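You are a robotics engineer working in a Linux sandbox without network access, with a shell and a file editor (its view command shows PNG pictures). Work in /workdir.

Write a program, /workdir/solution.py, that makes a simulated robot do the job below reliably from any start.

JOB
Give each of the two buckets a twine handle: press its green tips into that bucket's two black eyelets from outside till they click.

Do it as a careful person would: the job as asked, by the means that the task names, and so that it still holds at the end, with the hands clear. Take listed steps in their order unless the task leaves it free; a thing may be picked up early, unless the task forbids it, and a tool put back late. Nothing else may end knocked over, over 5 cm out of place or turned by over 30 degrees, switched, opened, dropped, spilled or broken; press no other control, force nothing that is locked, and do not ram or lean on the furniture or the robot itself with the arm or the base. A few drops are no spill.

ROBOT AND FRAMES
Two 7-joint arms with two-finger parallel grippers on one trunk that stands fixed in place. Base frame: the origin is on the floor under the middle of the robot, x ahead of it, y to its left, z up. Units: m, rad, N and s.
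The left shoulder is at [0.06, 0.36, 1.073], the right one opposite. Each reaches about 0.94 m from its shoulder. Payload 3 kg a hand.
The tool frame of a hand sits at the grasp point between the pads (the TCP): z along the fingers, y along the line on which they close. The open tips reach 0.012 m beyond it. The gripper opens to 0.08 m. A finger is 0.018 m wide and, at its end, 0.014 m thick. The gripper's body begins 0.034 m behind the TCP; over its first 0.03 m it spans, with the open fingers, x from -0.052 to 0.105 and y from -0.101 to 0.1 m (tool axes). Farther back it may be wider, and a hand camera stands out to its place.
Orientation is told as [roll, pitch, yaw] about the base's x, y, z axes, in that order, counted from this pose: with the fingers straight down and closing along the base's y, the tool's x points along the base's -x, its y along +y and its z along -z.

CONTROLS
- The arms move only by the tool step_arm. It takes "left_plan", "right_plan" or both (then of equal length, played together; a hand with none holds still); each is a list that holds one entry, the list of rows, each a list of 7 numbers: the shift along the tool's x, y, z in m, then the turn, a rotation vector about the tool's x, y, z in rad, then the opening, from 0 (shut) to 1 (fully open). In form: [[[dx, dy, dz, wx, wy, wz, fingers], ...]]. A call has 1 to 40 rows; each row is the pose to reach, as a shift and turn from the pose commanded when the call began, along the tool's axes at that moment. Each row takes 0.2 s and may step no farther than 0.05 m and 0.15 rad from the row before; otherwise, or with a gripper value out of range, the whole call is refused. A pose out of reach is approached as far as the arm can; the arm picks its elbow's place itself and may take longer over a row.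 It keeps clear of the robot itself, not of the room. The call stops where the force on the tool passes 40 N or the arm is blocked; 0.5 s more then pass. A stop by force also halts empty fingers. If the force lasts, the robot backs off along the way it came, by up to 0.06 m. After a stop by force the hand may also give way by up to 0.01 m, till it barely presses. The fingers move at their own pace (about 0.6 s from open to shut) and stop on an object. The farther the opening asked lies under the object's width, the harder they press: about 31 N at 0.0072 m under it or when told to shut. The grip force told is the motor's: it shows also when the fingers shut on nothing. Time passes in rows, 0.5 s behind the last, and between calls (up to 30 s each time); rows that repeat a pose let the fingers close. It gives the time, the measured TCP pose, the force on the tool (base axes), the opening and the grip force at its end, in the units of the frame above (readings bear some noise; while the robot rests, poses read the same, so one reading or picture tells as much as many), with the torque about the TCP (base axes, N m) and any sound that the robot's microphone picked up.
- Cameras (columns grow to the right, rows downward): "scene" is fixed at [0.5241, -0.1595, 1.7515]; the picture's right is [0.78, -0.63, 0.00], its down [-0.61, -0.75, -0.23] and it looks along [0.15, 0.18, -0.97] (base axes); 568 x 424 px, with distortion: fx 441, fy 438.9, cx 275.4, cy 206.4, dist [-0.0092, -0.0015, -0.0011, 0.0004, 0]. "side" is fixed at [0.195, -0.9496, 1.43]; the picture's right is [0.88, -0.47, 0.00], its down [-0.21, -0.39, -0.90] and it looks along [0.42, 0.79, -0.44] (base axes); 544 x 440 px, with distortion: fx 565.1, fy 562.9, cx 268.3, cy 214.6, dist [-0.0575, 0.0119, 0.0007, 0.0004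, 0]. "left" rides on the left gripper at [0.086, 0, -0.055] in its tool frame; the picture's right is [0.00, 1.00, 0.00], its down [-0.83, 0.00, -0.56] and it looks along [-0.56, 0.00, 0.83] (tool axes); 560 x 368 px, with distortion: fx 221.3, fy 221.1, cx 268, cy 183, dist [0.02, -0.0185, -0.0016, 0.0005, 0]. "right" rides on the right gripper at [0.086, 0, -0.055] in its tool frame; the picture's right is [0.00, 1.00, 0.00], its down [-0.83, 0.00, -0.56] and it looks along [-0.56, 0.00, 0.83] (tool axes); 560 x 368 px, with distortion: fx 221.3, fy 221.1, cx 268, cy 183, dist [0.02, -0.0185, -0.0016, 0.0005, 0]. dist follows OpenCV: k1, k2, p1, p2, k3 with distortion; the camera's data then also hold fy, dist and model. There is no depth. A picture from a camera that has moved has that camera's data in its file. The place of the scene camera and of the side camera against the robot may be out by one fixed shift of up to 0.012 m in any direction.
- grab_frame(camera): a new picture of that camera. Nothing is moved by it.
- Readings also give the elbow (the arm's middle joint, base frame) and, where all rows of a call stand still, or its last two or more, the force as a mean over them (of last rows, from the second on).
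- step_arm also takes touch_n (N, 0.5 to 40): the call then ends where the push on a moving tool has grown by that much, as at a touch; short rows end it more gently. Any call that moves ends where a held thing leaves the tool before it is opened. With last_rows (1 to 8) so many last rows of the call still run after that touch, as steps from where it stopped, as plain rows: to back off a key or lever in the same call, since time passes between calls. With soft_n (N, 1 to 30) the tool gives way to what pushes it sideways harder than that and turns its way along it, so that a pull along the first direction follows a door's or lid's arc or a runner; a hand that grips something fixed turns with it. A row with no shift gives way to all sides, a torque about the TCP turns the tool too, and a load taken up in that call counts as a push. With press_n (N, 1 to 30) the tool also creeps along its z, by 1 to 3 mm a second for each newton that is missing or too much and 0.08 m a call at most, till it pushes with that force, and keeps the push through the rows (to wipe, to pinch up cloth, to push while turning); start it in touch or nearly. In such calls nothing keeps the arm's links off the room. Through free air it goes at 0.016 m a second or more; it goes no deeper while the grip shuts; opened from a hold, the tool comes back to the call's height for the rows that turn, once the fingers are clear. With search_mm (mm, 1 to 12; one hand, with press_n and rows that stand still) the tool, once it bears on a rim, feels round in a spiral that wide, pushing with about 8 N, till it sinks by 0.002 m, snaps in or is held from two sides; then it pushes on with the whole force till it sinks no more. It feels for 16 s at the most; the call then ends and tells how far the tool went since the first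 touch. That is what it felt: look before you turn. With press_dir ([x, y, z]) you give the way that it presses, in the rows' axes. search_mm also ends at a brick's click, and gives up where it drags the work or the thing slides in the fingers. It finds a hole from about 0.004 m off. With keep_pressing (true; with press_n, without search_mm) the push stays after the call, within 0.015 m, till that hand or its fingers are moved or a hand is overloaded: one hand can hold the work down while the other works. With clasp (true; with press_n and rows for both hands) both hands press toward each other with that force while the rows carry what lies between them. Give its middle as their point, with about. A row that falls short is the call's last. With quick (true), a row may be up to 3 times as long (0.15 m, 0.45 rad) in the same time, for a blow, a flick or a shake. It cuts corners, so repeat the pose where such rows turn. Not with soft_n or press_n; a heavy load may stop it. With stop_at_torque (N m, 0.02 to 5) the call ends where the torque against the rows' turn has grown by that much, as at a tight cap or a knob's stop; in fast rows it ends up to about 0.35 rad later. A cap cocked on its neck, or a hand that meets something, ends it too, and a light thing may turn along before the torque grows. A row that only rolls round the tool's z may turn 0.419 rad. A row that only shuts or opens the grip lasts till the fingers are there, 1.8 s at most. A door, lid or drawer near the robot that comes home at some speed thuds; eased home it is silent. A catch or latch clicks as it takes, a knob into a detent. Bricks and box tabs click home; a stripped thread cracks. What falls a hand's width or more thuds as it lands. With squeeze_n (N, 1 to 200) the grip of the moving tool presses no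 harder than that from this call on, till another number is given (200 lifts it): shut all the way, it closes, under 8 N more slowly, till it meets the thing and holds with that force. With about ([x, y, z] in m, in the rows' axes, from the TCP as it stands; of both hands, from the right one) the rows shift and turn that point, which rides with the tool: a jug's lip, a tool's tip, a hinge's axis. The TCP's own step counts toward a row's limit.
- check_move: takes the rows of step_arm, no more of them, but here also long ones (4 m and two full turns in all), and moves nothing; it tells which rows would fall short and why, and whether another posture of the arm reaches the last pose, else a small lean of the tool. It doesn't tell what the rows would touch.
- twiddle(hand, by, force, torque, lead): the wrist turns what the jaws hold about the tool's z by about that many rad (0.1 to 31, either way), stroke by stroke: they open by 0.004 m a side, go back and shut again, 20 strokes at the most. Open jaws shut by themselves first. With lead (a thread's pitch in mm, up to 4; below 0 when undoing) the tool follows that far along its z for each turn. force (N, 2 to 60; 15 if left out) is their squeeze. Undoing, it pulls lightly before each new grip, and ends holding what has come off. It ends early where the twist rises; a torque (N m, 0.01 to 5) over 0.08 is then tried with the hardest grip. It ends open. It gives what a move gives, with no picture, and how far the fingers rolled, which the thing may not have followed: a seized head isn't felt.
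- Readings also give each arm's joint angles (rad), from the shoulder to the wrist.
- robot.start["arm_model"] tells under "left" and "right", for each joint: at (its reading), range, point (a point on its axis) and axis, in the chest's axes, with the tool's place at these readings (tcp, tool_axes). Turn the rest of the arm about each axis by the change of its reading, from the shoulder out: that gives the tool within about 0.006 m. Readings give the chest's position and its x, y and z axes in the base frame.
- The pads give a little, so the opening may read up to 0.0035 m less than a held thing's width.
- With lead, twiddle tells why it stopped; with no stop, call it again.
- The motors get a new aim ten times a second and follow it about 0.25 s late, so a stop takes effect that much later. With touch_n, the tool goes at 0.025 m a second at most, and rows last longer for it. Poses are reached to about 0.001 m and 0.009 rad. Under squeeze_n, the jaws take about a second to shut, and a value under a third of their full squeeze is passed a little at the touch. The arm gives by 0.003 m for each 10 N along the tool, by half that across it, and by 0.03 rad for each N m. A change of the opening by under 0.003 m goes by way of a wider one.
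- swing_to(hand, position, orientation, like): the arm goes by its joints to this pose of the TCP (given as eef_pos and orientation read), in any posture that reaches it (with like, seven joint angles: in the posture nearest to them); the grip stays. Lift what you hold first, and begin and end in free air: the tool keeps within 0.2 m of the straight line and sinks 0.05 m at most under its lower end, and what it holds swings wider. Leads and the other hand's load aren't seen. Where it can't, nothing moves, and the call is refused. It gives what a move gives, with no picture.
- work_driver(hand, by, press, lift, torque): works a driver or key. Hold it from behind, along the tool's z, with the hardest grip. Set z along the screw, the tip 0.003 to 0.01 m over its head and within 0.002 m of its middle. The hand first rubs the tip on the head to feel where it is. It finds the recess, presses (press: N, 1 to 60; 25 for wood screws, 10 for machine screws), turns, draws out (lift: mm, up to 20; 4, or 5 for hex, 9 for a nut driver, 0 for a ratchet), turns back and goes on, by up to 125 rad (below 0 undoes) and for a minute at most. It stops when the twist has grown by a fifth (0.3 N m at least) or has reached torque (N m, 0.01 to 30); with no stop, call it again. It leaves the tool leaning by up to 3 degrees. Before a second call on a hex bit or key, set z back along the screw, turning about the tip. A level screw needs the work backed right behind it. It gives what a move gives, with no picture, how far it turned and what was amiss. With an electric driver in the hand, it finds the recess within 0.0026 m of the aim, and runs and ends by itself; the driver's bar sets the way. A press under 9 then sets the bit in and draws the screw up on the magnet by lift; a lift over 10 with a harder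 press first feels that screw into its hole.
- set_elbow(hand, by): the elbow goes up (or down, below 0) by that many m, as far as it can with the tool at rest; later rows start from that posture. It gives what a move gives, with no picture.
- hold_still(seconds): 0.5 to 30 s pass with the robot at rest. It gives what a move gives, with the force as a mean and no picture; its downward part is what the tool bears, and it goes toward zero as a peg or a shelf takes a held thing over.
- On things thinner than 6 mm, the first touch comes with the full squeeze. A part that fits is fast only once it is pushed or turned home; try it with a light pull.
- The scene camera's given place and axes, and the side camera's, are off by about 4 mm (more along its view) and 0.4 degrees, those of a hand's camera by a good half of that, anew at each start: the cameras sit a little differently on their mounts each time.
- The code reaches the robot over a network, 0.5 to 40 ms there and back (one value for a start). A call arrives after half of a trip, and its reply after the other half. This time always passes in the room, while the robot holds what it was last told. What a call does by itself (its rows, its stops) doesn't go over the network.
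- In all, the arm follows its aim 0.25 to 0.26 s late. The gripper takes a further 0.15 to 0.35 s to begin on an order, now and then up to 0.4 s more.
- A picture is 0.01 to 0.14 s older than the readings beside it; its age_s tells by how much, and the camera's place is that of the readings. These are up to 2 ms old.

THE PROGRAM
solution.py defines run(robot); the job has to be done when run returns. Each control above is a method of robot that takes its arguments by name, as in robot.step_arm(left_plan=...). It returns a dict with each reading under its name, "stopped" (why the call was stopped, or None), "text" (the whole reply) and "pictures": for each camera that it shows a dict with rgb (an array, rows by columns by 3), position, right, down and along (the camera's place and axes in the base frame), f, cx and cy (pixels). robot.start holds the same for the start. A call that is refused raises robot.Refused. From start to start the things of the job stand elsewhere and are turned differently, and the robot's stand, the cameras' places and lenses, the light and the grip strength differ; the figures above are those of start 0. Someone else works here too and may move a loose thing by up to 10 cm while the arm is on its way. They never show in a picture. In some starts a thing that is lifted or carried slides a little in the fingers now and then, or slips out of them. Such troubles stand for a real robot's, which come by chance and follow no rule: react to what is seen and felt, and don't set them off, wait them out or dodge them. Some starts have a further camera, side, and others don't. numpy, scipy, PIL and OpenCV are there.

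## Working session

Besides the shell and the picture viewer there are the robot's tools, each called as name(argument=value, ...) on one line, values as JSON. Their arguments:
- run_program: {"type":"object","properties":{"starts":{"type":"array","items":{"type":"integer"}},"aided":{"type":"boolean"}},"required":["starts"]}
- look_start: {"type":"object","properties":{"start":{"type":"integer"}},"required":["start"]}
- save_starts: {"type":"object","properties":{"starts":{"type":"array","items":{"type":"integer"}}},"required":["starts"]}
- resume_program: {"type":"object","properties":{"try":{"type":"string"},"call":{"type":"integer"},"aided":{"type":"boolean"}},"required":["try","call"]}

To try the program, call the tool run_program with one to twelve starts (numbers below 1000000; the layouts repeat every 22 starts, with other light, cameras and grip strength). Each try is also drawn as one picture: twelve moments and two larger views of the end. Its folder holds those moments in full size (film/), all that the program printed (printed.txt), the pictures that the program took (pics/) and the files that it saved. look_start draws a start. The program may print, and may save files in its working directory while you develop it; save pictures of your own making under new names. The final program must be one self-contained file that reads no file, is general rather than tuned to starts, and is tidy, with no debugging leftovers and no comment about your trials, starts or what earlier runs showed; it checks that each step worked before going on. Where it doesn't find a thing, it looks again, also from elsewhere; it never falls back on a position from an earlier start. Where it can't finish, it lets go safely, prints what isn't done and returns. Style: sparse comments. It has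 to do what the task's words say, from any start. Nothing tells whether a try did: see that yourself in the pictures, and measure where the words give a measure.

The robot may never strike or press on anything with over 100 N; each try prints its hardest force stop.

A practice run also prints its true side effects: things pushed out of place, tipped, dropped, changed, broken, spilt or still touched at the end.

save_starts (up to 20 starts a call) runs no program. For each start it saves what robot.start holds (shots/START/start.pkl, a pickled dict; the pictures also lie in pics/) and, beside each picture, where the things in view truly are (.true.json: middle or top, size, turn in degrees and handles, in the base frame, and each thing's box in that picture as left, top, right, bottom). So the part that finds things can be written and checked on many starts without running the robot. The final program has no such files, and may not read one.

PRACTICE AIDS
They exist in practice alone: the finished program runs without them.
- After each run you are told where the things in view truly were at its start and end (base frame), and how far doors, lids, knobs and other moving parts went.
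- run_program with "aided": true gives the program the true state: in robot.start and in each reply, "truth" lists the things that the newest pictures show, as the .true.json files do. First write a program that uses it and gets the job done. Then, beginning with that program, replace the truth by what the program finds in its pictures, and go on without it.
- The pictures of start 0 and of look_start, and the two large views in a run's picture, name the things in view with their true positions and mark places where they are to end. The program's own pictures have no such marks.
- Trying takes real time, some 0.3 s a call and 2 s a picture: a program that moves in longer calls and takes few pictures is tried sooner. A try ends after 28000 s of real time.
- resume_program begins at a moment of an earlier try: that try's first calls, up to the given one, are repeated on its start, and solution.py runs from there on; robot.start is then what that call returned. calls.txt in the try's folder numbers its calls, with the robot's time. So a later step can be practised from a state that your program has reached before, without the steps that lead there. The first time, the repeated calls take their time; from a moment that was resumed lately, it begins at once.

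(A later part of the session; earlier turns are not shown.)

```bash
cd /workdir && cat dev/p1_vision.py
```

```text
"""Fit a twine handle to each of two paper buckets.

One hand holds a bucket by the rim and turns it on the table, so that an eyelet faces
the other hand, which presses a tip into it until it clicks.
"""
import itertools
from collections import namedtuple
from dataclasses import dataclass, field, replace

import cv2
import numpy as np
from scipy import ndimage
from scipy.optimize import linear_sum_assignment, minimize
from scipy.spatial.transform import Rotation

HANDS = ("left", "right")
OTHER = {"left": "right", "right": "left"}
UP = np.array([0.0, 0.0, 1.0])
DEG = np.pi / 180
TOOL_DOWN = np.diag([-1.0, 1.0, -1.0])

CAMERA_PLACE = np.array([0.0857, 0.0, -0.0545])
CAMERA_AXES = np.array([[0.0, 1.0, 0.0], [-0.8268, 0.0, -0.5625], [-0.5625, 0.0, 0.8268]])

TABLE_Z = 0.74
RIM_Z, RIM_R, BEAD_R, FOOT_R = TABLE_Z + 0.1424, 0.0857, 0.0016, 0.067
EYELET_Z, EYELET_R = TABLE_Z + 0.130, 0.0845
BLOCK_LENGTH, BLOCK_WIDTH, BLOCK_ROUND, PIN_LENGTH, PIN_R = 0.022, 0.012, 0.0015, 0.009, 0.0016
TIP_Z = TABLE_Z + BLOCK_WIDTH / 2
FLIP_SHIFT = 0.001


def heading(angle):
    angle = np.asarray(angle, float)
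    return np.stack([np.cos(angle), np.sin(angle), np.zeros_like(angle)], -1)


def azimuth(vector):
    return np.arctan2(vector[..., 1], vector[..., 0])


def wrap(angle, period=2 * np.pi):
    return (angle + period / 2) % period - period / 2


def length(vector):
    return np.linalg.norm(vector, axis=-1)


def unit(vector):
    return vector / np.maximum(length(vector), 1e-9)[..., None]


def at_height(point, z):
    point = np.asarray(point, float)
    return np.stack([point[..., 0], point[..., 1], np.full_like(point[..., 0], z)], -1)


def eyelet_point(place, eyelet, radius):
    """A point on the axis of eyelet 0 or 1 of a bucket at place (x, y, azimuth of eyelet 0)."""
    return at_height(place, EYELET_Z) + radius * heading(place[..., 2] + eyelet * np.pi)


def refine(cost, start, steps):
    """Downhill search from start; steps give the scale of each variable."""
    start, steps = np.asarray(start, float), np.asarray(steps, float)
    simplex = np.vstack([np.zeros(len(start)), np.eye(len(start))])
    found = minimize(lambda v: cost(start + v * steps), simplex[0], method="Nelder-Mead",
                     options={"initial_simplex": simplex, "xatol": 0.03, "fatol": np.inf})
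    return start + found.x * steps, found.fun


@dataclass(eq=False)
class Bucket:
    centre: np.ndarray
    angle: float
    filled: list = field(default_factory=list)
    handled_from: np.ndarray = None

    @property
    def home(self):
        return self.place if self.handled_from is None else self.handled_from

    @property
    def place(self):
        return np.array([self.centre[0], self.centre[1], self.angle])

    def seated_tips(self):
        return [eyelet_point(self.place, eyelet, EYELET_R + BLOCK_LENGTH / 2) for eyelet in self.filled]


@dataclass(eq=False)
class Tip:
    """A tip lying on the table: the middle of its block, the azimuth of its pin, and how sure that end is."""
    centre: np.ndarray
    angle: float
    evidence: float = 0.0

    @property
    def sure(self):
        return self.evidence > 0.12

    def flipped(self):
        return Tip(self.centre + FLIP_SHIFT * heading(self.angle), wrap(self.angle + np.pi), -self.evidence)

    def update(self, seen):
        """Takes over a new sighting; if the tip has kept its place, the evidence of both counts."""
        if length(seen.centre - self.centre) < 0.012 and abs(wrap(seen.angle - self.angle, np.pi)) < 30 * DEG:
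            seen.evidence += self.evidence * np.sign(np.cos(seen.angle - self.angle))
        seen = seen if seen.evidence >= 0 else seen.flipped()
        self.centre, self.angle, self.evidence = seen.centre, seen.angle, seen.evidence


# ---------------------------------------------------------------- vision

class View:
    """A picture with its camera; a hand's camera is corrected by shift (tool axes)."""

    def __init__(self, picture, opening=None, shift=np.zeros(3)):
        self.rgb = np.asarray(picture["rgb"], np.float32)
        self.axes = np.array([picture[k] for k in ("right", "down", "along")], float)
        self.origin = np.array(picture["position"], float)
        self.focal = np.array([picture["f"], picture.get("fy", picture["f"])])
        self.middle = np.array([picture["cx"], picture["cy"]])
        self.dist = np.array(picture.get("dist", np.zeros(5)), float)
        self.opening = opening
        self.clear = np.ones(self.rgb.shape[:2], np.float32)
        if opening is not None:
            self.tool = self.axes.T @ CAMERA_AXES
            self.tcp = self.origin - self.tool @ CAMERA_PLACE
            self.origin = self.origin + self.tool @ shift
            self.mask_hand()
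        self.smooth = cv2.GaussianBlur(self.rgb, (0, 0), 0.7)
        red, green, blue = np.moveaxis(self.smooth, 2, 0)
        self.red = np.ascontiguousarray(red)
        self.green = (green - np.maximum(red, blue)) / (green + 12)

    def mask_hand(self):
        half = self.opening / 2
        boxes = [((-0.009, 0.009), (half - 0.001, half + 0.014), (-0.006, 0.0105)),
                 ((-0.010, 0.010), (half + 0.006, half + 0.024), (-0.04, -0.012))]
        for side in (-1, 1):
            pad, shank = [np.array(list(itertools.product(*box))) * [1, side, 1] for box in boxes]
            for part in (pad, np.vstack([shank, pad[np.abs(pad[:, 1]) > half]])):
                outline = cv2.convexHull(self.project(self.from_tool(part)).round().astype(np.int32))
                cv2.fillConvexPoly(self.clear, outline, 0)
        self.clear[int(self.middle[1] + 0.72 * self.focal[1]):] = 0

    def from_tool(self, points):
        return self.tcp + points @ self.tool.T

    def project(self, points):
        local = (points - self.origin) @ self.axes.T
        x, y = (local[..., i] / np.maximum(local[..., 2], 1e-3) for i in (0, 1))
        k1, k2, p1, p2, k3 = self.dist
        r2 = np.minimum(x * x + y * y, 2.6)
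        gain = 1 + r2 * (k1 + r2 * (k2 + r2 * k3))
        bent = np.stack([x * gain + 2 * p1 * x * y + p2 * (r2 + 2 * x * x),
                         y * gain + 2 * p2 * x * y + p1 * (r2 + 2 * y * y)], -1)
        return np.where((r2 < 2.6)[..., None], bent * self.focal + self.middle, -1e3)

    def ray(self, pixel):
        matrix = np.array([[self.focal[0], 0, self.middle[0]], [0, self.focal[1], self.middle[1]], [0, 0, 1]])
        flat = cv2.undistortPoints(np.array([[pixel]], float), matrix, self.dist).ravel()
        return unit(np.append(flat, 1) @ self.axes)

    def on_plane(self, pixel, z):
        ray = self.ray(pixel)
        return self.origin + ray * (z - self.origin[2]) / min(ray[2], -1e-3)

    def sample(self, image, points):
        pixels = self.project(points).astype(np.float32)
        rows = pixels if pixels.ndim == 3 else pixels.reshape(1, -1, 2)
        values = cv2.remap(image, rows, None, cv2.INTER_LINEAR)
        return values.reshape(pixels.shape[:-1] + image.shape[2:])

    def sees(self, points, buckets=()):
        seen = self.sample(self.clear, points) > 0.99
        for bucket, z in itertools.product(buckets, np.linspace(TABLE_Z + 0.007, RIM_Z, 10)):
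            share = (z - points[..., 2]) / (self.origin[2] - points[..., 2] + 1e-9)
            crossing = points + share[..., None] * (self.origin - points)
            inside = length((crossing - bucket.centre)[..., :2]) < wall_radius(z) + 0.002
            seen &= ~(inside & (share > 0) & (share < 1))
        return seen


def wall_radius(z):
    return FOOT_R + (RIM_R - FOOT_R) * np.clip((z - TABLE_Z) / (RIM_Z - TABLE_Z), 0, 1)


def camera_shift(views):
    """How far a hand's camera sits off its stated place, from the outline of the dark pads."""
    edges = [((9, -0.5, 9.4), (9, 8, 9.4), (0, 0, 1)), ((9, 9.1, 8.5), (9, 9.1, -4), (0, 1, 0)),
             ((6, 8.1, -5.4), (-8, 8.4, -5), (0, 1, 0)), ((-9, 7.5, -5), (-9, 1, -5), (-1, 0, -1)),
             ((-9, 0.35, -4), (-9, 0.35, 1), (0, -1, 0))]
    probes = []
    for view in views:
        pairs = [(np.linspace(a, b, 8) + np.multiply.outer([-0.5, 0.5], unit(np.array(out)))[:, None])
                 for a, b, out in edges]
        pairs = np.concatenate(pairs, 1) / 1000 + [0, view.opening / 2, 0]
        points = view.from_tool(np.concatenate([pairs, pairs * [1, -1, 1]], 1))
        probes.append((view, np.log(view.smooth.mean(2) + 15), points))

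    def cost(shift):
        total = 0
        for view, image, points in probes:
            inner, outer = view.sample(image, points - view.tool @ shift)
            total -= np.tanh(1.5 * (outer - inner)).mean()
        return total / len(probes)

    span = np.arange(-0.006, 0.0061, 0.0008)
    starts = [np.array([a, b, 0]) @ CAMERA_AXES for a in span for b in span]
    shift, value = min((refine(cost, start, [0.001] * 3) for start in sorted(starts, key=cost)[:3]),
                       key=lambda found: found[1])
    return shift, -value


def table_grid(z, cell):
    x, y = np.meshgrid(np.arange(0.36, 1.06, cell), np.arange(-0.66, 0.66, cell), indexing="ij")
    return np.stack([x, y, np.full_like(x, z)], -1)


def rim_match(view, centre):
    """Edge strength along the rim's bead, and which of its points are in view."""
    around = np.linspace(0, 2 * np.pi, 120, endpoint=False)
    points = at_height(centre, RIM_Z) + RIM_R * heading(around)
    across = unit(np.cross(heading(around + np.pi / 2), points - view.origin))
    step = length(points - view.origin)[:, None] / view.focal[0] * 0.8
    probes = np.stack([points + across * (side * BEAD_R + way * step) for side in (-1, 1) for way in (-1, 1)])
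    colours = np.sqrt(view.sample(view.smooth, probes) + 5)
    edges = np.tanh(length(colours[1::2] - colours[::2]) / 2.5)
    outer_is_second = np.sum(across * heading(around), 1) > 0
    outer, inner = np.where(outer_is_second, edges[::-1], edges)
    resolved = np.clip(BEAD_R / step[:, 0] - 1.2, 0, 1)
    return (outer + resolved * inner) / (1 + resolved), view.sees(points)


def looks_like_bucket(views, centre):
    """A pale mouth above an orange wall."""
    around = np.linspace(0, 2 * np.pi, 36, endpoint=False)
    pale, orange = [], []
    for view in views:
        mouth = at_height(centre, RIM_Z) + 0.072 * heading(around)
        wall = at_height(centre, RIM_Z - 0.03) + wall_radius(RIM_Z - 0.03) * heading(around)
        facing = np.sum(unit(view.origin - wall) * (heading(around) - 0.13 * UP), 1) > 0.25
        red, green, blue = view.sample(view.smooth, mouth)[view.sees(mouth)].T
        pale.extend((green > 0.72 * red) & (blue < 1.12 * red) & (red > 45))
        red, green, blue = view.sample(view.smooth, wall)[view.sees(wall) & facing].T
        orange.extend(green < 0.78 * red)
    return len(pale) > 12 and np.mean(pale) > 0.7 and (len(orange) < 4 or np.mean(orange) > 0.45)


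def find_rims(views, cell=0.0025):
    """Centres of the buckets' rims, best first."""
    grid = table_grid(RIM_Z, cell)
    offset = np.arange(-38, 39) * cell
    spot = offset[:, None] + 1j * offset[None]
    ring = np.exp(-0.5 * ((np.abs(spot) - RIM_R) / 0.003) ** 2)
    kernel = ring / ring.sum() * np.exp(2j * np.angle(spot))
    votes = np.zeros(grid.shape[:2])
    for view in views:
        flat = np.sqrt(view.sample(view.smooth, grid) + 5)
        slope = cv2.Sobel(flat, cv2.CV_32F, 0, 1) + 1j * cv2.Sobel(flat, cv2.CV_32F, 1, 0)
        doubled = (slope ** 2).sum(2) / ((np.abs(slope) ** 2).sum(2) + 12)
        doubled *= ndimage.binary_erosion(view.sees(grid), iterations=2)
        votes += sum(cv2.filter2D(np.ascontiguousarray(part(doubled)), -1, np.ascontiguousarray(part(kernel)),
                                  borderType=cv2.BORDER_CONSTANT) for part in (np.real, np.imag))
    peaks = (votes == ndimage.maximum_filter(votes, 13)) & (votes > 0.15)
    found = []
    for rough in grid[peaks][np.argsort(-votes[peaks])][:8]:
        centre = fit_rim(views, rough)
        if (centre is not None and looks_like_bucket(views, centre)
                and all(length(centre - other) > 1.9 * RIM_R for other in found)):
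            found.append(centre)
    return found


def fit_rim(views, rough, least_points=40):
    """Centre of the bucket that stands within a few millimetres of rough, or None."""
    def cost(xy):
        return -sum((strength * seen).sum() for strength, seen in (rim_match(v, xy) for v in views))

    starts = [rough[:2] + step for step in itertools.product(np.linspace(-0.004, 0.004, 5), repeat=2)]
    centre = at_height(refine(cost, min(starts, key=cost), [0.001, 0.001])[0], TABLE_Z)
    strengths = np.concatenate([s[seen] for s, seen in (rim_match(v, centre) for v in views)])
    return centre if len(strengths) >= least_points and strengths.mean() > 0.33 else None


def eyelet_angle(views, centre):
    """Azimuth of the line through the two eyelets (within half a turn), or None."""
    around = np.arange(720) * 0.5 * DEG
    middle, outward = at_height(centre, EYELET_Z), heading(around)
    score = np.zeros(720)
    for view in views:
        sleeve, flange = middle + (EYELET_R - 0.0055) * outward, middle + EYELET_R * outward
        over_rim = sleeve + (view.origin - sleeve) * (RIM_Z - EYELET_Z) / max(view.origin[2] - EYELET_Z, 1e-3)
        parts = [(sleeve, length((over_rim - centre)[:, :2]) < RIM_R - 0.004),
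                 (flange, np.sum(unit(view.origin - flange) * outward, 1) > 0.3)]
        for points, open_to_view in parts:
            red, seen = view.sample(view.red, points), view.sees(points)
            beside = np.minimum(np.roll(red, 17), np.roll(red, -17))
            seen &= np.roll(seen, 17) & np.roll(seen, -17) & open_to_view
            score += seen * np.clip((beside - red) / (beside + 20) - 0.1, 0, 1)
    score = ndimage.uniform_filter1d(score[:360] + score[360:], 7, mode="wrap")
    peak = score.argmax()
    if score[peak] < 0.25:
        return None
    near = np.arange(peak - 14, peak + 15)
    return wrap(np.average(near, weights=np.maximum(score[near % 360] - score[peak] / 3, 0)) * 0.5 * DEG, np.pi)


def find_hole(view, centre, angle):
    """The eyelet's hole as seen from outside: dark, in a pale ring, on a dark flange."""
    around = np.linspace(0, 2 * np.pi, 20, endpoint=False)
    circle = np.outer(np.cos(around), heading(angle + np.pi / 2)) + np.outer(np.sin(around), UP)
    rings = np.multiply.outer([0.0009, 0.0027, 0.0042, 0.0058, 0.0082], circle)
    image = np.log(view.red + 12)

    def place(offset):
        return at_height(centre, EYELET_Z + offset[1]) + EYELET_R * heading(angle + offset[0] / EYELET_R)

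    def cost(offset):
        points = place(offset) + rings
        hole, sink, flange, edge, wall = view.sample(image, points)
        seen = view.sees(points[-1]) & (view.sample(view.green, points[-1]) < 0.1)
        rounded = np.tanh(3 * (sink - hole)).mean() + np.tanh(3 * (sink - flange)).mean()
        return -(rounded + (np.tanh(1.5 * (wall - edge)) * seen).sum() / max(seen.sum(), 8)) / 3

    starts = itertools.product(np.arange(-0.007, 0.0071, 0.001), np.arange(-0.005, 0.0051, 0.001))
    offset, value = refine(cost, min(starts, key=cost), [0.0005, 0.0005])
    return place(offset) if value < -0.3 else None


def tip_outline(view, centre, axes):
    """Projected points of the block and of the pin; axes are the pin's direction and two sides."""
    half = np.array([BLOCK_LENGTH, BLOCK_WIDTH, BLOCK_WIDTH]) / 2
    signs = np.array(list(itertools.product((-1, 1), repeat=3)))
    block = np.vstack([signs * (half - 0.0006 * (1 - keep)) for keep in np.eye(3)])
    ball = unit(np.vstack([signs, np.eye(3), -np.eye(3)])) * PIN_R
    pin = np.vstack([ball + [half[0] + reach, 0, 0] for reach in (0, PIN_LENGTH - PIN_R)])
    return [view.project(centre + part @ axes) for part in (block, pin)]


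def tip_misfit(view, near):
    """A function that tells how badly a tip at (centre, axes) matches the green patch at near."""
    reach = int(view.focal[0] * 0.034 / ((near - view.origin) @ view.axes[2])) + 3
    column, row = view.project(near).round().astype(int)
    left, top = max(column - reach, 0), max(row - reach, 0)
    window = np.s_[top:max(row + reach, 1), left:max(column + reach, 1)]
    rgb, clear = view.smooth[window], view.clear[window]
    labels, count = ndimage.label(view.green[window] > 0.22)
    if not count:
        return None
    rows, columns = np.nonzero(labels)
    nearest = np.argmin(np.hypot(rows + top - row, columns + left - column))
    core = labels == labels[rows[nearest], columns[nearest]]
    chroma = rgb[..., 1] - (rgb[..., 0] + rgb[..., 2]) / 2
    level = np.maximum(ndimage.maximum_filter(chroma, 5), 0.6 * np.median(chroma[core]))
    patch = np.clip(chroma / level * 1.15 - 0.08, 0, 1) * ndimage.binary_dilation(core, iterations=6)
    clear = clear * ~ndimage.binary_dilation((labels > 0) & ~ndimage.binary_dilation(core, iterations=6), iterations=2)

    def misfit(centre, axes):
        canvas = np.zeros((4 * patch.shape[0], 4 * patch.shape[1]), np.uint8)
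        for part in tip_outline(view, centre, axes):
            corners = ((part - [left, top] + 0.5) * 4 - 0.5) * 16
            cv2.fillConvexPoly(canvas, cv2.convexHull(corners.round().astype(np.int32)), 255, cv2.LINE_8, 4)
        drawn = cv2.resize(canvas, patch.shape[::-1], interpolation=cv2.INTER_AREA) / 255
        return np.sum(clear * (cv2.GaussianBlur(drawn, (0, 0), 0.9) - patch) ** 2) / np.sum(patch)

    return misfit


def tip_axes(angle, pitch=0.0):
    along = np.cos(pitch) * heading(angle) + np.sin(pitch) * UP
    return np.array([along, heading(angle + np.pi / 2), np.cross(along, heading(angle + np.pi / 2))])


def fit_tip(view, near):
    """The tip that lies flat at about near, or None; its angle is None if the pin's end is in doubt."""
    misfit = tip_misfit(view, near)
    if misfit is None:
        return None

    def cost(pose):
        return misfit(at_height(pose, TIP_Z), tip_axes(pose[2]))

    steps = [0.002, 0.002, 0.25]
    line = min(np.arange(0, np.pi, np.pi / 8), key=lambda angle: cost([*near[:2], angle]))
    fits = [refine(cost, [*near[:2], angle], steps) for angle in (line, line + np.pi)]
    (pose, value), (_, rival) = sorted(fits, key=lambda fit: fit[1])
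    if value > 0.2:
        return None
    return Tip(at_height(pose, TIP_Z), wrap(pose[2]), np.log(rival / value))


def held_tip(view):
    """The pin's end of the held tip (tool axes) and the hand's lean that makes it level, or None.

    The block may have slid and pitched between the pads; its two ends show against the bucket's wall.
    """
    eye = (view.origin - view.tcp) @ view.tool

    def on_block(along, up, above, lean):
        along, up = along + TIP_GRIP_BACK, up + above - TIP_AXIS_BELOW
        return np.stack(np.broadcast_arrays(-along * np.cos(lean) - up * np.sin(lean), 0,
                                            along * np.sin(lean) - up * np.cos(lean)), -1)

    def end_angles(above, lean):
        corners = [on_block(way * (BLOCK_LENGTH / 2 - BLOCK_ROUND), way * (BLOCK_WIDTH / 2 - BLOCK_ROUND), above, lean) - eye
                   for way in (1, -1)]
        return np.array([np.arctan2(corner[..., 2], -corner[..., 0]) - way * BLOCK_ROUND / length(corner)
                         for way, corner in zip((1, -1), corners)])

    spacing, span = 0.002, 7
    angles = end_angles(0, TIP_LEAN).mean() + np.arange(-120, 121) * spacing
    fan = eye * [1, 0, 1] + 0.107 * np.stack([-np.cos(angles), 0 * angles, np.sin(angles)], 1)
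    strips = view.sample(view.smooth, view.from_tool(fan + np.linspace([0, -0.004, 0], [0, 0.004, 0], 9)[:, None]))
    hues = np.log((strips[..., 1] + 8) / (strips[..., 0] + 8))
    greenest = np.argsort(hues, 0)[4:]
    colours, hue = np.take_along_axis(strips, greenest[..., None], 0).mean(0), np.take_along_axis(hues, greenest, 0).mean(0)
    step = ndimage.gaussian_filter1d(hue, 3, order=1) / 0.1
    above, lean = np.meshgrid(np.arange(-0.007, 0.005, 0.0002), TIP_LEAN + np.arange(-26, 27) * DEG)
    far, near = np.rint((end_angles(above, lean) - angles[0]) / spacing).astype(int)
    wall_between = np.cumsum(hue < -0.45)
    score = step[far] - step[near] - 0.5 * ((lean - TIP_LEAN) / (25 * DEG)) ** 2 - 0.05 * (wall_between[near - 4] - wall_between[far + 4])
    ends = far.flat[score.argmax()], near.flat[score.argmax()]
    print("ends", round(score.max(), 2), np.round(step[list(ends)], 2))
    if score.max() < 0.6 or hue[ends[0]:ends[1]].max() < 0.25:
        return None
    seen = []
    for end in ends:
        before, change = colours[end - span], colours[end + span] - colours[end - span]
        share = np.clip((colours[end - span + 1:end + span] - before) @ change / (change @ change), 0, 1)
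        seen.append(angles[end + span] - (share.sum() + 0.5) * spacing)
    (above, lean), _ = refine(lambda v: np.sum(((end_angles(*v) - seen) / 0.0023) ** 2) + 1.5 * abs(v[1] - TIP_LEAN) / DEG,
                              [0, TIP_LEAN], [0.001, 0.05])
    print("held", round(above * 1000, 1), round(lean / DEG, 1))
    return on_block(BLOCK_LENGTH / 2 + PIN_LENGTH, 0, above, lean), lean


def shows_tip(view, point):
    """Whether there is a tip's green at this point."""
    offsets = np.array(list(itertools.product(np.linspace(-0.01, 0.01, 9), repeat=2))) @ view.axes[:2]
    return np.mean(view.sample(view.green, point + offsets) > 0.2) > 0.08


def green_spots(view, buckets, table):
    """Places on the table where the picture shows a green patch of a tip's size."""
    labels, count = ndimage.label((view.green > 0.22) & (view.clear > 0))
    spots = []
    for index, window in enumerate(ndimage.find_objects(labels), 1):
        rows, columns = np.nonzero(labels[window] == index)
        if len(rows) < 8 or view.green[window][rows, columns].max() < 0.3:
            continue
        spot = view.on_plane((columns.mean() + window[1].start, rows.mean() + window[0].start), TIP_Z)
        sight = spot - view.origin
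        area = len(rows) * (sight @ view.axes[2]) ** 3 / length(sight) / view.focal.prod()
        seated = any(length(np.cross(point - view.origin, unit(sight))) < 0.018
                     for bucket in buckets for point in bucket.seated_tips())
        if (1.1e-4 < area < 7e-4 and not seated and table.inside(spot) > -0.01 and table.card_gap(spot) > 0
                and view.sees(spot[None], buckets)[0]):
            spots.append(spot)
    return spots


class Table:
    """Map of the table top: how far a point is from its edges and from the cards at its back."""
    CELL = 0.005

    def __init__(self, views, buckets):
        grid = table_grid(TABLE_Z, self.CELL)
        self.corner = grid[0, 0, :2]
        from_bucket = np.min([length(grid - bucket.centre) for bucket in buckets], 0)
        seen, bright, warm = np.zeros((3, *grid.shape[:2]))
        for view in views:
            visible = view.sees(grid, buckets)
            rgb = view.sample(cv2.medianBlur(view.rgb, 5), grid) + 1
            beside = visible & (from_bucket > 0.1) & (from_bucket < 0.16)
            if beside.sum() < 50:
                continue
            level, tint = rgb.max(2), np.log(rgb[..., 0] / rgb[..., 2])
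            lit = level > 0.55 * np.median(level[beside])
            seen += visible
            bright += visible & lit
            warm += visible & lit & (tint > np.median(tint[beside]) + 0.10) & (rgb[..., 1] > 0.8 * rgb[..., 0])
        top = ndimage.binary_opening((2 * bright > seen) | (from_bucket < FOOT_R), iterations=2)
        labels, _ = ndimage.label(top)
        top = np.isin(labels, labels[from_bucket < 0.02])
        outline = cv2.convexHull(np.argwhere(top)[:, ::-1].astype(np.int32))
        top = cv2.fillConvexPoly(np.zeros(top.shape, np.uint8), outline, 1) > 0
        behind = grid[..., 0] > min(bucket.centre[0] for bucket in buckets) + RIM_R
        card = ndimage.binary_opening(top & behind & (2 * warm > seen), iterations=1)
        card = np.maximum.accumulate(card, 0)
        card[-1] = True
        distance = ndimage.distance_transform_edt
        self.edge_map = (distance(top) - distance(~top)) * self.CELL
        self.card_map = distance(~card) * self.CELL

    def lookup(self, image, points):
        index = np.rint((points[..., :2] - self.corner) / self.CELL).astype(int)
        index = np.clip(index, 0, np.array(image.shape) - 1)
        return image[index[..., 0], index[..., 1]]

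    def inside(self, points):
        return self.lookup(self.edge_map, points)

    def card_gap(self, points):
        return self.lookup(self.card_map, points)
```

```bash
cd /workdir && cat dev/p2_plan.py dev/p3_arms.py
```

```text
# ---------------------------------------------------------------- planning
# A pose is (x, y, z, yaw, tilt about x, tilt about y); at yaw 0 the hand's camera looks along +x.

SIDE = {"left": 1, "right": -1}
SHOULDER = {hand: np.array([0.06, 0.36 * SIDE[hand], 1.073]) for hand in HANDS}
ROLL_MIDDLE, ROLL_SPAN = -0.785, 2.72
MAX_REACH = 0.698
HOVER_Z = RIM_Z + 0.06
RIM_GRIP_Z, RIM_GRIP_R, WALL_SLOPE, RIM_OPENING = RIM_Z - 0.0114, 0.083, 7 * DEG, 0.024
TIP_GRIP_Z, TIP_GRIP_BACK, TIP_LEAN = TABLE_Z + 0.0145, 0.004, 8 * DEG
TIP_AXIS_BELOW = TIP_GRIP_Z - TIP_Z
SEATED_R, STANDOFF_R = EYELET_R + BLOCK_LENGTH / 2 + TIP_GRIP_BACK, 0.14
# Outline of a hand from above when it is down at a tip: (behind, ahead, half width).
HAND_OUTLINE = np.array([[-0.044, 0.026, 0.102], [0.0, 0.044, 0.03], [-0.118, 0.0, 0.026]])

Grip = namedtuple("Grip", "hand bearing side")
Stroke = namedtuple("Stroke", "grip end")
Plan = namedtuple("Plan", "cost tip eyelet turning holding")


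def make_pose(point, yaw, lean_toward=0.0, lean=0.0):
    tilt = lean * heading(np.add(lean_toward, np.pi / 2))
    parts = (*np.moveaxis(np.asarray(point, float), -1, 0), yaw, tilt[..., 0], tilt[..., 1])
    return np.stack(np.broadcast_arrays(*parts), -1)


def rotation_of(pose):
    tilt = Rotation.from_rotvec([pose[4], pose[5], 0])
    return (tilt * Rotation.from_rotvec(pose[3] * UP)).as_matrix() @ TOOL_DOWN


def pose_of(point, rotation):
    back = -rotation[:, 2]
    tilt = unit(np.cross(UP, back)) * np.arccos(np.clip(back[2], -1, 1))
    ahead = Rotation.from_rotvec(-tilt).apply(-rotation[:, 0])
    return np.array([*point, azimuth(ahead), tilt[0], tilt[1]])


def moved(pose, shift):
    return pose + np.concatenate([shift, np.zeros(3)])


def raised(pose, z):
    return moved(pose, (z - pose[2]) * UP)


def rim_pose(place, grip):
    angle = place[..., 2] + grip.bearing
    return make_pose(at_height(place, RIM_GRIP_Z) + RIM_GRIP_R * heading(angle), angle + grip.side * np.pi / 2,
                     angle, WALL_SLOPE)


def tip_pose(tip, slant):
    yaw = tip.angle + slant
    return make_pose(at_height(tip.centre, TIP_GRIP_Z) - TIP_GRIP_BACK * heading(tip.angle), yaw, yaw + np.pi, TIP_LEAN)


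def eyelet_pose(place, eyelet, radius):
    outward = place[..., 2] + eyelet * np.pi
    return make_pose(eyelet_point(place, eyelet, radius) + TIP_AXIS_BELOW * UP, outward + np.pi, outward, TIP_LEAN)


def wrist_of(hand, pose):
    """The tool's backward axis, the wrist's point on that axis, and the wrist's joint."""
    back = unit(np.stack([pose[..., 5], -pose[..., 4], np.ones_like(pose[..., 4])], -1))
    top = pose[..., :3] + 0.207 * back
    to_shoulder = SHOULDER[hand] - top
    return back, top, top + 0.088 * unit(to_shoulder - back * np.sum(to_shoulder * back, -1)[..., None])


def wrist_roll(hand, pose):
    """The last joint's angle, from the middle of its range."""
    arm = azimuth(wrist_of(hand, pose)[1] - SHOULDER[hand])
    return wrap(pose[..., 3] - arm - SIDE[hand] * ROLL_MIDDLE)


def unwound(hand, pose):
    """The same pose, with its yaw counted as the last joint has to turn."""
    arm = azimuth(wrist_of(hand, pose)[1] - SHOULDER[hand])
    return np.array([*pose[:3], arm + SIDE[hand] * ROLL_MIDDLE + wrist_roll(hand, pose), *pose[4:]])


def strain(hand, pose, slack=0.0):
    """0 for a comfortable pose, rising to 1 at the arm's limits, and infinite beyond them."""
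    reach = length(wrist_of(hand, pose)[2] - SHOULDER[hand])
    worst = np.maximum((reach - MAX_REACH) / 0.05, (np.abs(wrist_roll(hand, pose)) - ROLL_SPAN) / 0.3)
    return np.where(worst > slack / 0.05, np.inf, np.maximum(worst + 1, 0))


def arm_balls(hand, pose):
    """Balls that cover a hand, its camera, wrist and forearm."""
    back, top, wrist = wrist_of(hand, pose)
    behind, across = rotation_of(pose)[:, :2].T
    line = wrist - SHOULDER[hand]
    span = min(length(line), 0.715)
    along = (0.327 ** 2 - 0.393 ** 2 + span ** 2) / (2 * span)
    elbow = SHOULDER[hand] + along * unit(line) + (np.sqrt(0.327 ** 2 - along ** 2) + 0.02) * UP
    body = pose[:3] + 0.065 * back
    parts = [(body - 0.07 * across, body + 0.07 * across, 6, 0.036), (body - 0.02 * behind, body + 0.085 * behind, 4, 0.03),
             (body + 0.05 * back, top + 0.04 * back, 5, 0.05), (top, wrist, 3, 0.06), (wrist, elbow, 8, 0.06)]
    return (np.vstack([np.linspace(a, b, count) for a, b, count, _ in parts]),
            np.concatenate([np.full(count, radius) for *_, count, radius in parts]))


def arm_gap(hand, pose, other_pose):
    (points, radii), (others, other_radii) = arm_balls(hand, pose), arm_balls(OTHER[hand], other_pose)
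    return np.min(length(points[:, None] - others) - radii[:, None] - other_radii)


def outline_gap(pose, points, outline=HAND_OUTLINE):
    """Level distance of points from the boxes of a hand's outline."""
    offset = at_height(points, 0) - at_height(pose, 0)
    ahead, aside = (offset @ heading(pose[3]))[..., None], (offset @ heading(pose[3] + np.pi / 2))[..., None]
    beyond = np.maximum(np.maximum(outline[:, 0] - ahead, ahead - outline[:, 1]), 0)
    return np.hypot(beyond, np.maximum(np.abs(aside) - outline[:, 2], 0)).min(-1)


def clear_of(pose, bucket, place, margin):
    """Whether a hand that is down at the table stays clear of the bucket standing at place."""
    gaps = [outline_gap(pose, eyelet_point(place, eyelet, SEATED_R)) - 0.012 for eyelet in bucket.filled]
    return min([outline_gap(pose, place) - RIM_R - BEAD_R, *gaps]) > margin


def tip_opening(slant):
    return 0.028 + 0.016 * abs(np.sin(slant))


def twine_needed(wound, distance):
    """Length of twine from a seated tip, by this angle round the bucket, to a tip on the table."""
    wall = 0.08
    ends = np.array([EYELET_R + BLOCK_LENGTH, max(distance, wall)])
    level = np.sum(np.sqrt(ends ** 2 - wall ** 2) - wall * np.arccos(wall / ends)) + wall * abs(wound)
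    return np.hypot(level, EYELET_Z - TIP_Z)


def places_between(start, goal):
    count = int(max(length(goal[:2] - start[:2]) / 0.008, abs(goal[2] - start[2]) / (4 * DEG))) + 1
    return np.linspace(start, goal, count + 1)


def spots_round(centre, reach, spacing=0.016):
    span = np.arange(-(reach // spacing), reach // spacing + 1) * spacing
    offsets = np.array(list(itertools.product(span, span)))
    return centre[:2] + offsets[length(offsets) <= reach]


@dataclass
class Planner:
    """Chooses where one bucket is slid and turned to, and where the hands take hold."""
    table: Table
    bucket: Bucket
    neighbour: Bucket
    loose_tips: list

    def without(self, tip):
        return replace(self, loose_tips=[other for other in self.loose_tips if other is not tip])

    def neighbour_gap(self, points):
        gaps = [length(points[..., :2] - point[:2]) - 0.016 for point in self.neighbour.seated_tips()]
        return np.min([length(points[..., :2] - self.neighbour.centre[:2]) - RIM_R - BEAD_R, *gaps], 0)

    def has_room(self, places, slack=0.0):
        """Whether the bucket fits at these places, or is at least no more cramped than now."""
        places = np.vstack([self.bucket.place, places])
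        rooms = [self.neighbour_gap(places) - RIM_R - 0.008, self.table.inside(places) - FOOT_R + 0.005,
                 self.table.card_gap(places) - FOOT_R - 0.01]
        rooms += [length(places[:, :2] - tip.centre[:2]) - FOOT_R - 0.022 for tip in self.loose_tips]
        rooms += [self.neighbour_gap(eyelet_point(places, eyelet, EYELET_R + BLOCK_LENGTH)) - 0.008
                  for eyelet in self.bucket.filled]
        return np.all([room[1:] >= min(room[0], 0) - slack for room in rooms], 0)

    def grip_strain(self, grip, places, slack=0.0):
        outer_finger = at_height(places, 0) + (RIM_GRIP_R + 0.021) * heading(places[..., 2] + grip.bearing)
        fits = np.minimum(self.neighbour_gap(outer_finger) - 0.015, self.table.card_gap(outer_finger) - 0.035) > -slack
        return np.where(fits, strain(grip.hand, rim_pose(places, grip), slack), np.inf)

    def can_make(self, stroke, start, slack):
        path = places_between(start, stroke.end)
        return self.has_room(path, slack).all() and np.isfinite(self.grip_strain(stroke.grip, path, slack)).all()

    def route(self, goal):
        """Strokes that slide and turn the bucket to goal, or None."""
        now = self.bucket.place
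        if length(goal[:2] - now[:2]) < 0.002 and abs(goal[2] - now[2]) < 6 * DEG:
            return []
        if not self.has_room(places_between(now, goal), 0.002).all():
            return None
        grips = [Grip(hand, way * bearing * DEG, side) for hand in HANDS for bearing in range(20, 161, 10)
                 for way in (-1, 1) for side in (-1, 1)]
        for count in range(1, 5):
            strokes = []
            for start, end in itertools.pairwise(np.linspace(now, goal, count + 1)):
                path = places_between(start, end)
                costs = [self.grip_strain(grip, path).max() + 0.3 * abs(np.cos(grip.bearing)) for grip in grips]
                if min(costs) < 0.9 + 0.1 * count:
                    strokes.append(Stroke(grips[np.argmin(costs)], end))
            if len(strokes) == count:
                return strokes
        return None

    def route_home(self, spare):
        """Strokes that put the bucket back, up to spare farther from its neighbour than it stood."""
        home, now = self.bucket.home, self.bucket.place
        wanted = home[:2] + spare * unit(home[:2] - self.neighbour.centre[:2])
        nearest = now[2] + wrap(home[2] - now[2])
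        turns = [nearest + whole * 2 * np.pi + off * DEG for whole in (-1, 0, 1) for off in (0, -15, 15)]
        goals = [np.array([*centre, turn]) for centre in spots_round(home, 0.036, 0.008) for turn in turns
                 if abs(turn - now[2]) < 280 * DEG]
        goals.sort(key=lambda goal: length(goal[:2] - wanted) / 0.02 + abs(goal[2] - now[2]) / (90 * DEG)
                   + abs(wrap(goal[2] - home[2])) / (15 * DEG))
        return next((strokes for strokes in map(self.route, goals) if strokes is not None), None)

    def hand_fits(self, hand, pose, opening):
        """Whether the hand can go down to the table at pose; this bucket is left out."""
        corners = [pose[:3] + ahead * heading(pose[3]) + way * half * heading(pose[3] + np.pi / 2)
                   for *ends, half in HAND_OUTLINE for ahead in ends for way in (-1, 1)]
        fingers = np.array([[-0.009, 0.009, opening / 2 + 0.014]])
        return (np.isfinite(strain(hand, pose)) and self.table.card_gap(np.array(corners)).min() > 0
                and clear_of(pose, self.neighbour, self.neighbour.place, 0.006)
                and all(outline_gap(pose, tip.centre, fingers) > 0.009 for tip in self.loose_tips))

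    def slants(self, hand, tip):
        """Angles between hand and tip at which it can be taken; the closing fingers straighten it."""
        return [slant for slant in np.array([0, 10, -10, 20, -20, 30, -30]) * DEG
                if self.without(tip).hand_fits(hand, tip_pose(tip, slant), tip_opening(slant))]

    def slant_now(self, hand, tip):
        """The least slant at which the tip can be taken as the bucket stands now, or None."""
        return next((slant for slant in self.slants(hand, tip)
                     if clear_of(tip_pose(tip, slant), self.bucket, self.bucket.place, 0.003)), None)

    def work_places(self, hand, tip, centres):
        """Yields the costs, for these centres, of each way to hold the bucket with an eyelet facing the hand."""
        bucket, now = self.bucket, self.bucket.place
        for eyelet, facing in itertools.product({0, 1} - set(bucket.filled), np.arange(20, 181, 10) * DEG * SIDE[hand]):
            rotation = wrap(facing - now[2] - eyelet * np.pi)
            places = at_height(centres, now[2] + rotation)
            fingers, camera = (eyelet_point(places, eyelet, STANDOFF_R + reach) for reach in (0, 0.1))
            over_table = self.table.inside(fingers)
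            fits = (self.has_room(places) & (over_table > 0.02) & (self.neighbour_gap(fingers) > 0.035)
                    & (self.table.card_gap(camera) > 0))
            costs = np.where(fits, np.maximum(0.06 - over_table, 0) / 0.02, np.inf)
            costs += 1.5 * strain(hand, eyelet_pose(places, eyelet, STANDOFF_R))
            costs += (abs(rotation) + abs(now[2] + rotation - bucket.home[2])) / (90 * DEG)
            wound = 0
            if bucket.filled:
                wound = wrap(azimuth(tip.centre - bucket.centre) - now[2] - bucket.filled[0] * np.pi) - rotation
                costs += max(twine_needed(wound, length((tip.centre - bucket.centre)[:2])) - 0.31, 0) / 0.03
            for offset, side in itertools.product((-30, -18, 18, 30), (-1, 1)):
                grip = Grip(OTHER[hand], (eyelet + 1) * np.pi + offset * DEG, side)
                over_twine = offset * wound > 0
                yield costs + 1.5 * self.grip_strain(grip, places) + abs(offset) / 20 + over_twine, eyelet, grip, places

    def plan(self, hand, tip):
        """The cheapest way to get this tip into an eyelet, or None.

        The bucket is turned and set aside, the tip is taken, and the other hand brings the bucket to it.
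        """
        now, later = self.bucket.place, self.without(tip)
        centres = spots_round(now, 0.13)
        poses = {slant: tip_pose(tip, slant) for slant in self.slants(hand, tip)}
        if not poses:
            return None
        aside_costs = np.min([np.where(outline_gap(pose, centres) > RIM_R + BEAD_R + 0.008,
                                       abs(slant) / (15 * DEG) + strain(hand, pose), np.inf)
                              for slant, pose in poses.items()], 0)
        aside_costs[~replace(self, bucket=replace(self.bucket, filled=[])).has_room(at_height(centres, 0))] = np.inf
        slides = aside_costs + length(centres - now[:2]) / 0.04 + length(centres[:, None] - centres) / 0.035
        options = [(total, index, eyelet, Stroke(grip, places[index]))
                   for costs, eyelet, grip, places in later.work_places(hand, tip, centres)
                   for index, total in enumerate(costs + slides.min(1)) if np.isfinite(total)]
        for cost, index, eyelet, holding in sorted(options, key=lambda option: option[0])[:1500]:
            aside = at_height(centres[slides[index].argmin()], holding.end[2])
            if (any(clear_of(pose, self.bucket, aside, 0.008) for pose in poses.values())
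                    and later.can_make(holding, aside, 0.001)
                    and arm_gap(hand, eyelet_pose(holding.end, eyelet, SEATED_R), rim_pose(holding.end, holding.grip)) > 0.03
                    and (turning := self.route(aside)) is not None):
                return Plan(cost, tip, eyelet, turning, holding)
        return None

    def best_plan(self, hand, tips):
        """The plan for one of the tips that also leaves the other easiest to fit."""
        def with_sequel(plan):
            end = plan.holding.end
            bucket = replace(self.bucket, centre=at_height(end, TABLE_Z), angle=end[2], filled=[plan.eyelet])
            later = replace(self.without(plan.tip), bucket=bucket)
            sequels = [later.plan(hand, tip) for tip in tips if tip is not plan.tip]
            return plan.cost + sum(sequel.cost if sequel else 20 for sequel in sequels)

        return min(filter(None, (self.plan(hand, tip) for tip in tips)), key=with_sequel, default=None)


# ---------------------------------------------------------------- moving

FULL_OPENING = 0.08


class Trouble(Exception):
    """A step didn't work out; the scene has to be looked at afresh."""


class Arms:
    """Moves the hands to poses in the base frame, and takes their pictures."""

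    def __init__(self, robot):
        self.robot, self.state = robot, robot.start
        self.opening = {hand: self.width(hand) for hand in HANDS}
        self.bias = {hand: np.zeros(6) for hand in HANDS}
        self.shift = {hand: np.zeros(3) for hand in HANDS}
        self.clicks = 0

    def pose(self, hand):
        rotation = Rotation.from_euler("xyz", self.state[f"{hand}_orientation"]).as_matrix() @ TOOL_DOWN
        return unwound(hand, pose_of(self.state[f"{hand}_eef_pos"], rotation) + self.bias[hand])

    def width(self, hand):
        return self.state[f"{hand}_grip_width"]

    def force(self, hand):
        return np.array(self.state[f"{hand}_force"])

    def picture(self, camera):
        return self.robot.grab_frame(camera=camera)["pictures"][camera]

    def look(self, hand):
        view = View(self.picture(hand), self.width(hand), self.shift[hand])
        self.bias[hand] += unwound(hand, pose_of(view.tcp, view.tool)) - self.pose(hand)
        return view

    def play(self, hand, poses, **options):
        here = self.pose(hand)
        frame, fingers = rotation_of(here), min(self.opening[hand] / FULL_OPENING, 1)
        rows = [[*(pose - here)[:3] @ frame, *Rotation.from_matrix(frame.T @ rotation_of(pose)).as_rotvec(), fingers]
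                for pose in poses]
        try:
            self.state = self.robot.step_arm(**{f"{hand}_plan": [np.round(rows, 6).tolist()]}, **options)
        except self.robot.Refused as refusal:
            raise Trouble(f"a move of the {hand} hand was refused: {refusal}")
        self.clicks += any(line.startswith("heard") and "snap" in line for line in self.state["text"].splitlines())
        return self.state["stopped"]

    def follow(self, hand, waypoints, step=0.03, turn=0.1, **options):
        """Moves through the waypoints; returns why it stopped short, or None."""
        poses = [self.pose(hand)]
        for waypoint in waypoints:
            change = unwound(hand, waypoint) - poses[-1]
            count = int(max(length(change[:3]) / step, length(change[3:]) / turn)) + 1
            poses += list(np.linspace(poses[-1], poses[-1] + change, count + 1)[1:])
        for first in range(1, len(poses), 24):
            part = poses[first:first + 24]
            if stopped := self.play(hand, part, **options):
                return stopped
            miss = part[-1] - self.pose(hand)
            if length(miss[:3]) > 0.015 or length(miss[3:]) > 0.045:
                return "the pose was not reached"
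        return None

    def go(self, hand, *waypoints, **options):
        if stopped := self.follow(hand, waypoints, **options):
            raise Trouble(f"the {hand} hand stopped: {stopped}")

    def settle(self, hand, goal, tolerance=0.001):
        for _ in range(4):
            miss = unwound(hand, goal) - self.pose(hand)
            if length(miss[:3]) < tolerance and length(miss[3:]) < 0.015:
                return
            self.go(hand, self.pose(hand) + 0.8 * miss)

    def set_opening(self, hand, opening):
        self.opening[hand] = opening
        self.play(hand, [self.pose(hand)])

    def travel(self, hand, goal, opening=None):
        """Goes to a pose above the buckets, rising first."""
        here = self.pose(hand)
        if here[2] < HOVER_Z - 0.01:
            self.go(hand, raised(here, HOVER_Z))
        opening = self.opening[hand] if opening is None else opening
        if abs(opening - self.opening[hand]) > 0.001 or length(unwound(hand, goal) - here) > 0.02:
            self.opening[hand] = opening
            self.go(hand, goal)

    def park(self, hand):
        self.travel(hand, make_pose([0.5, 0.42 * SIDE[hand], 1.03], -0.8 * SIDE[hand]))
```

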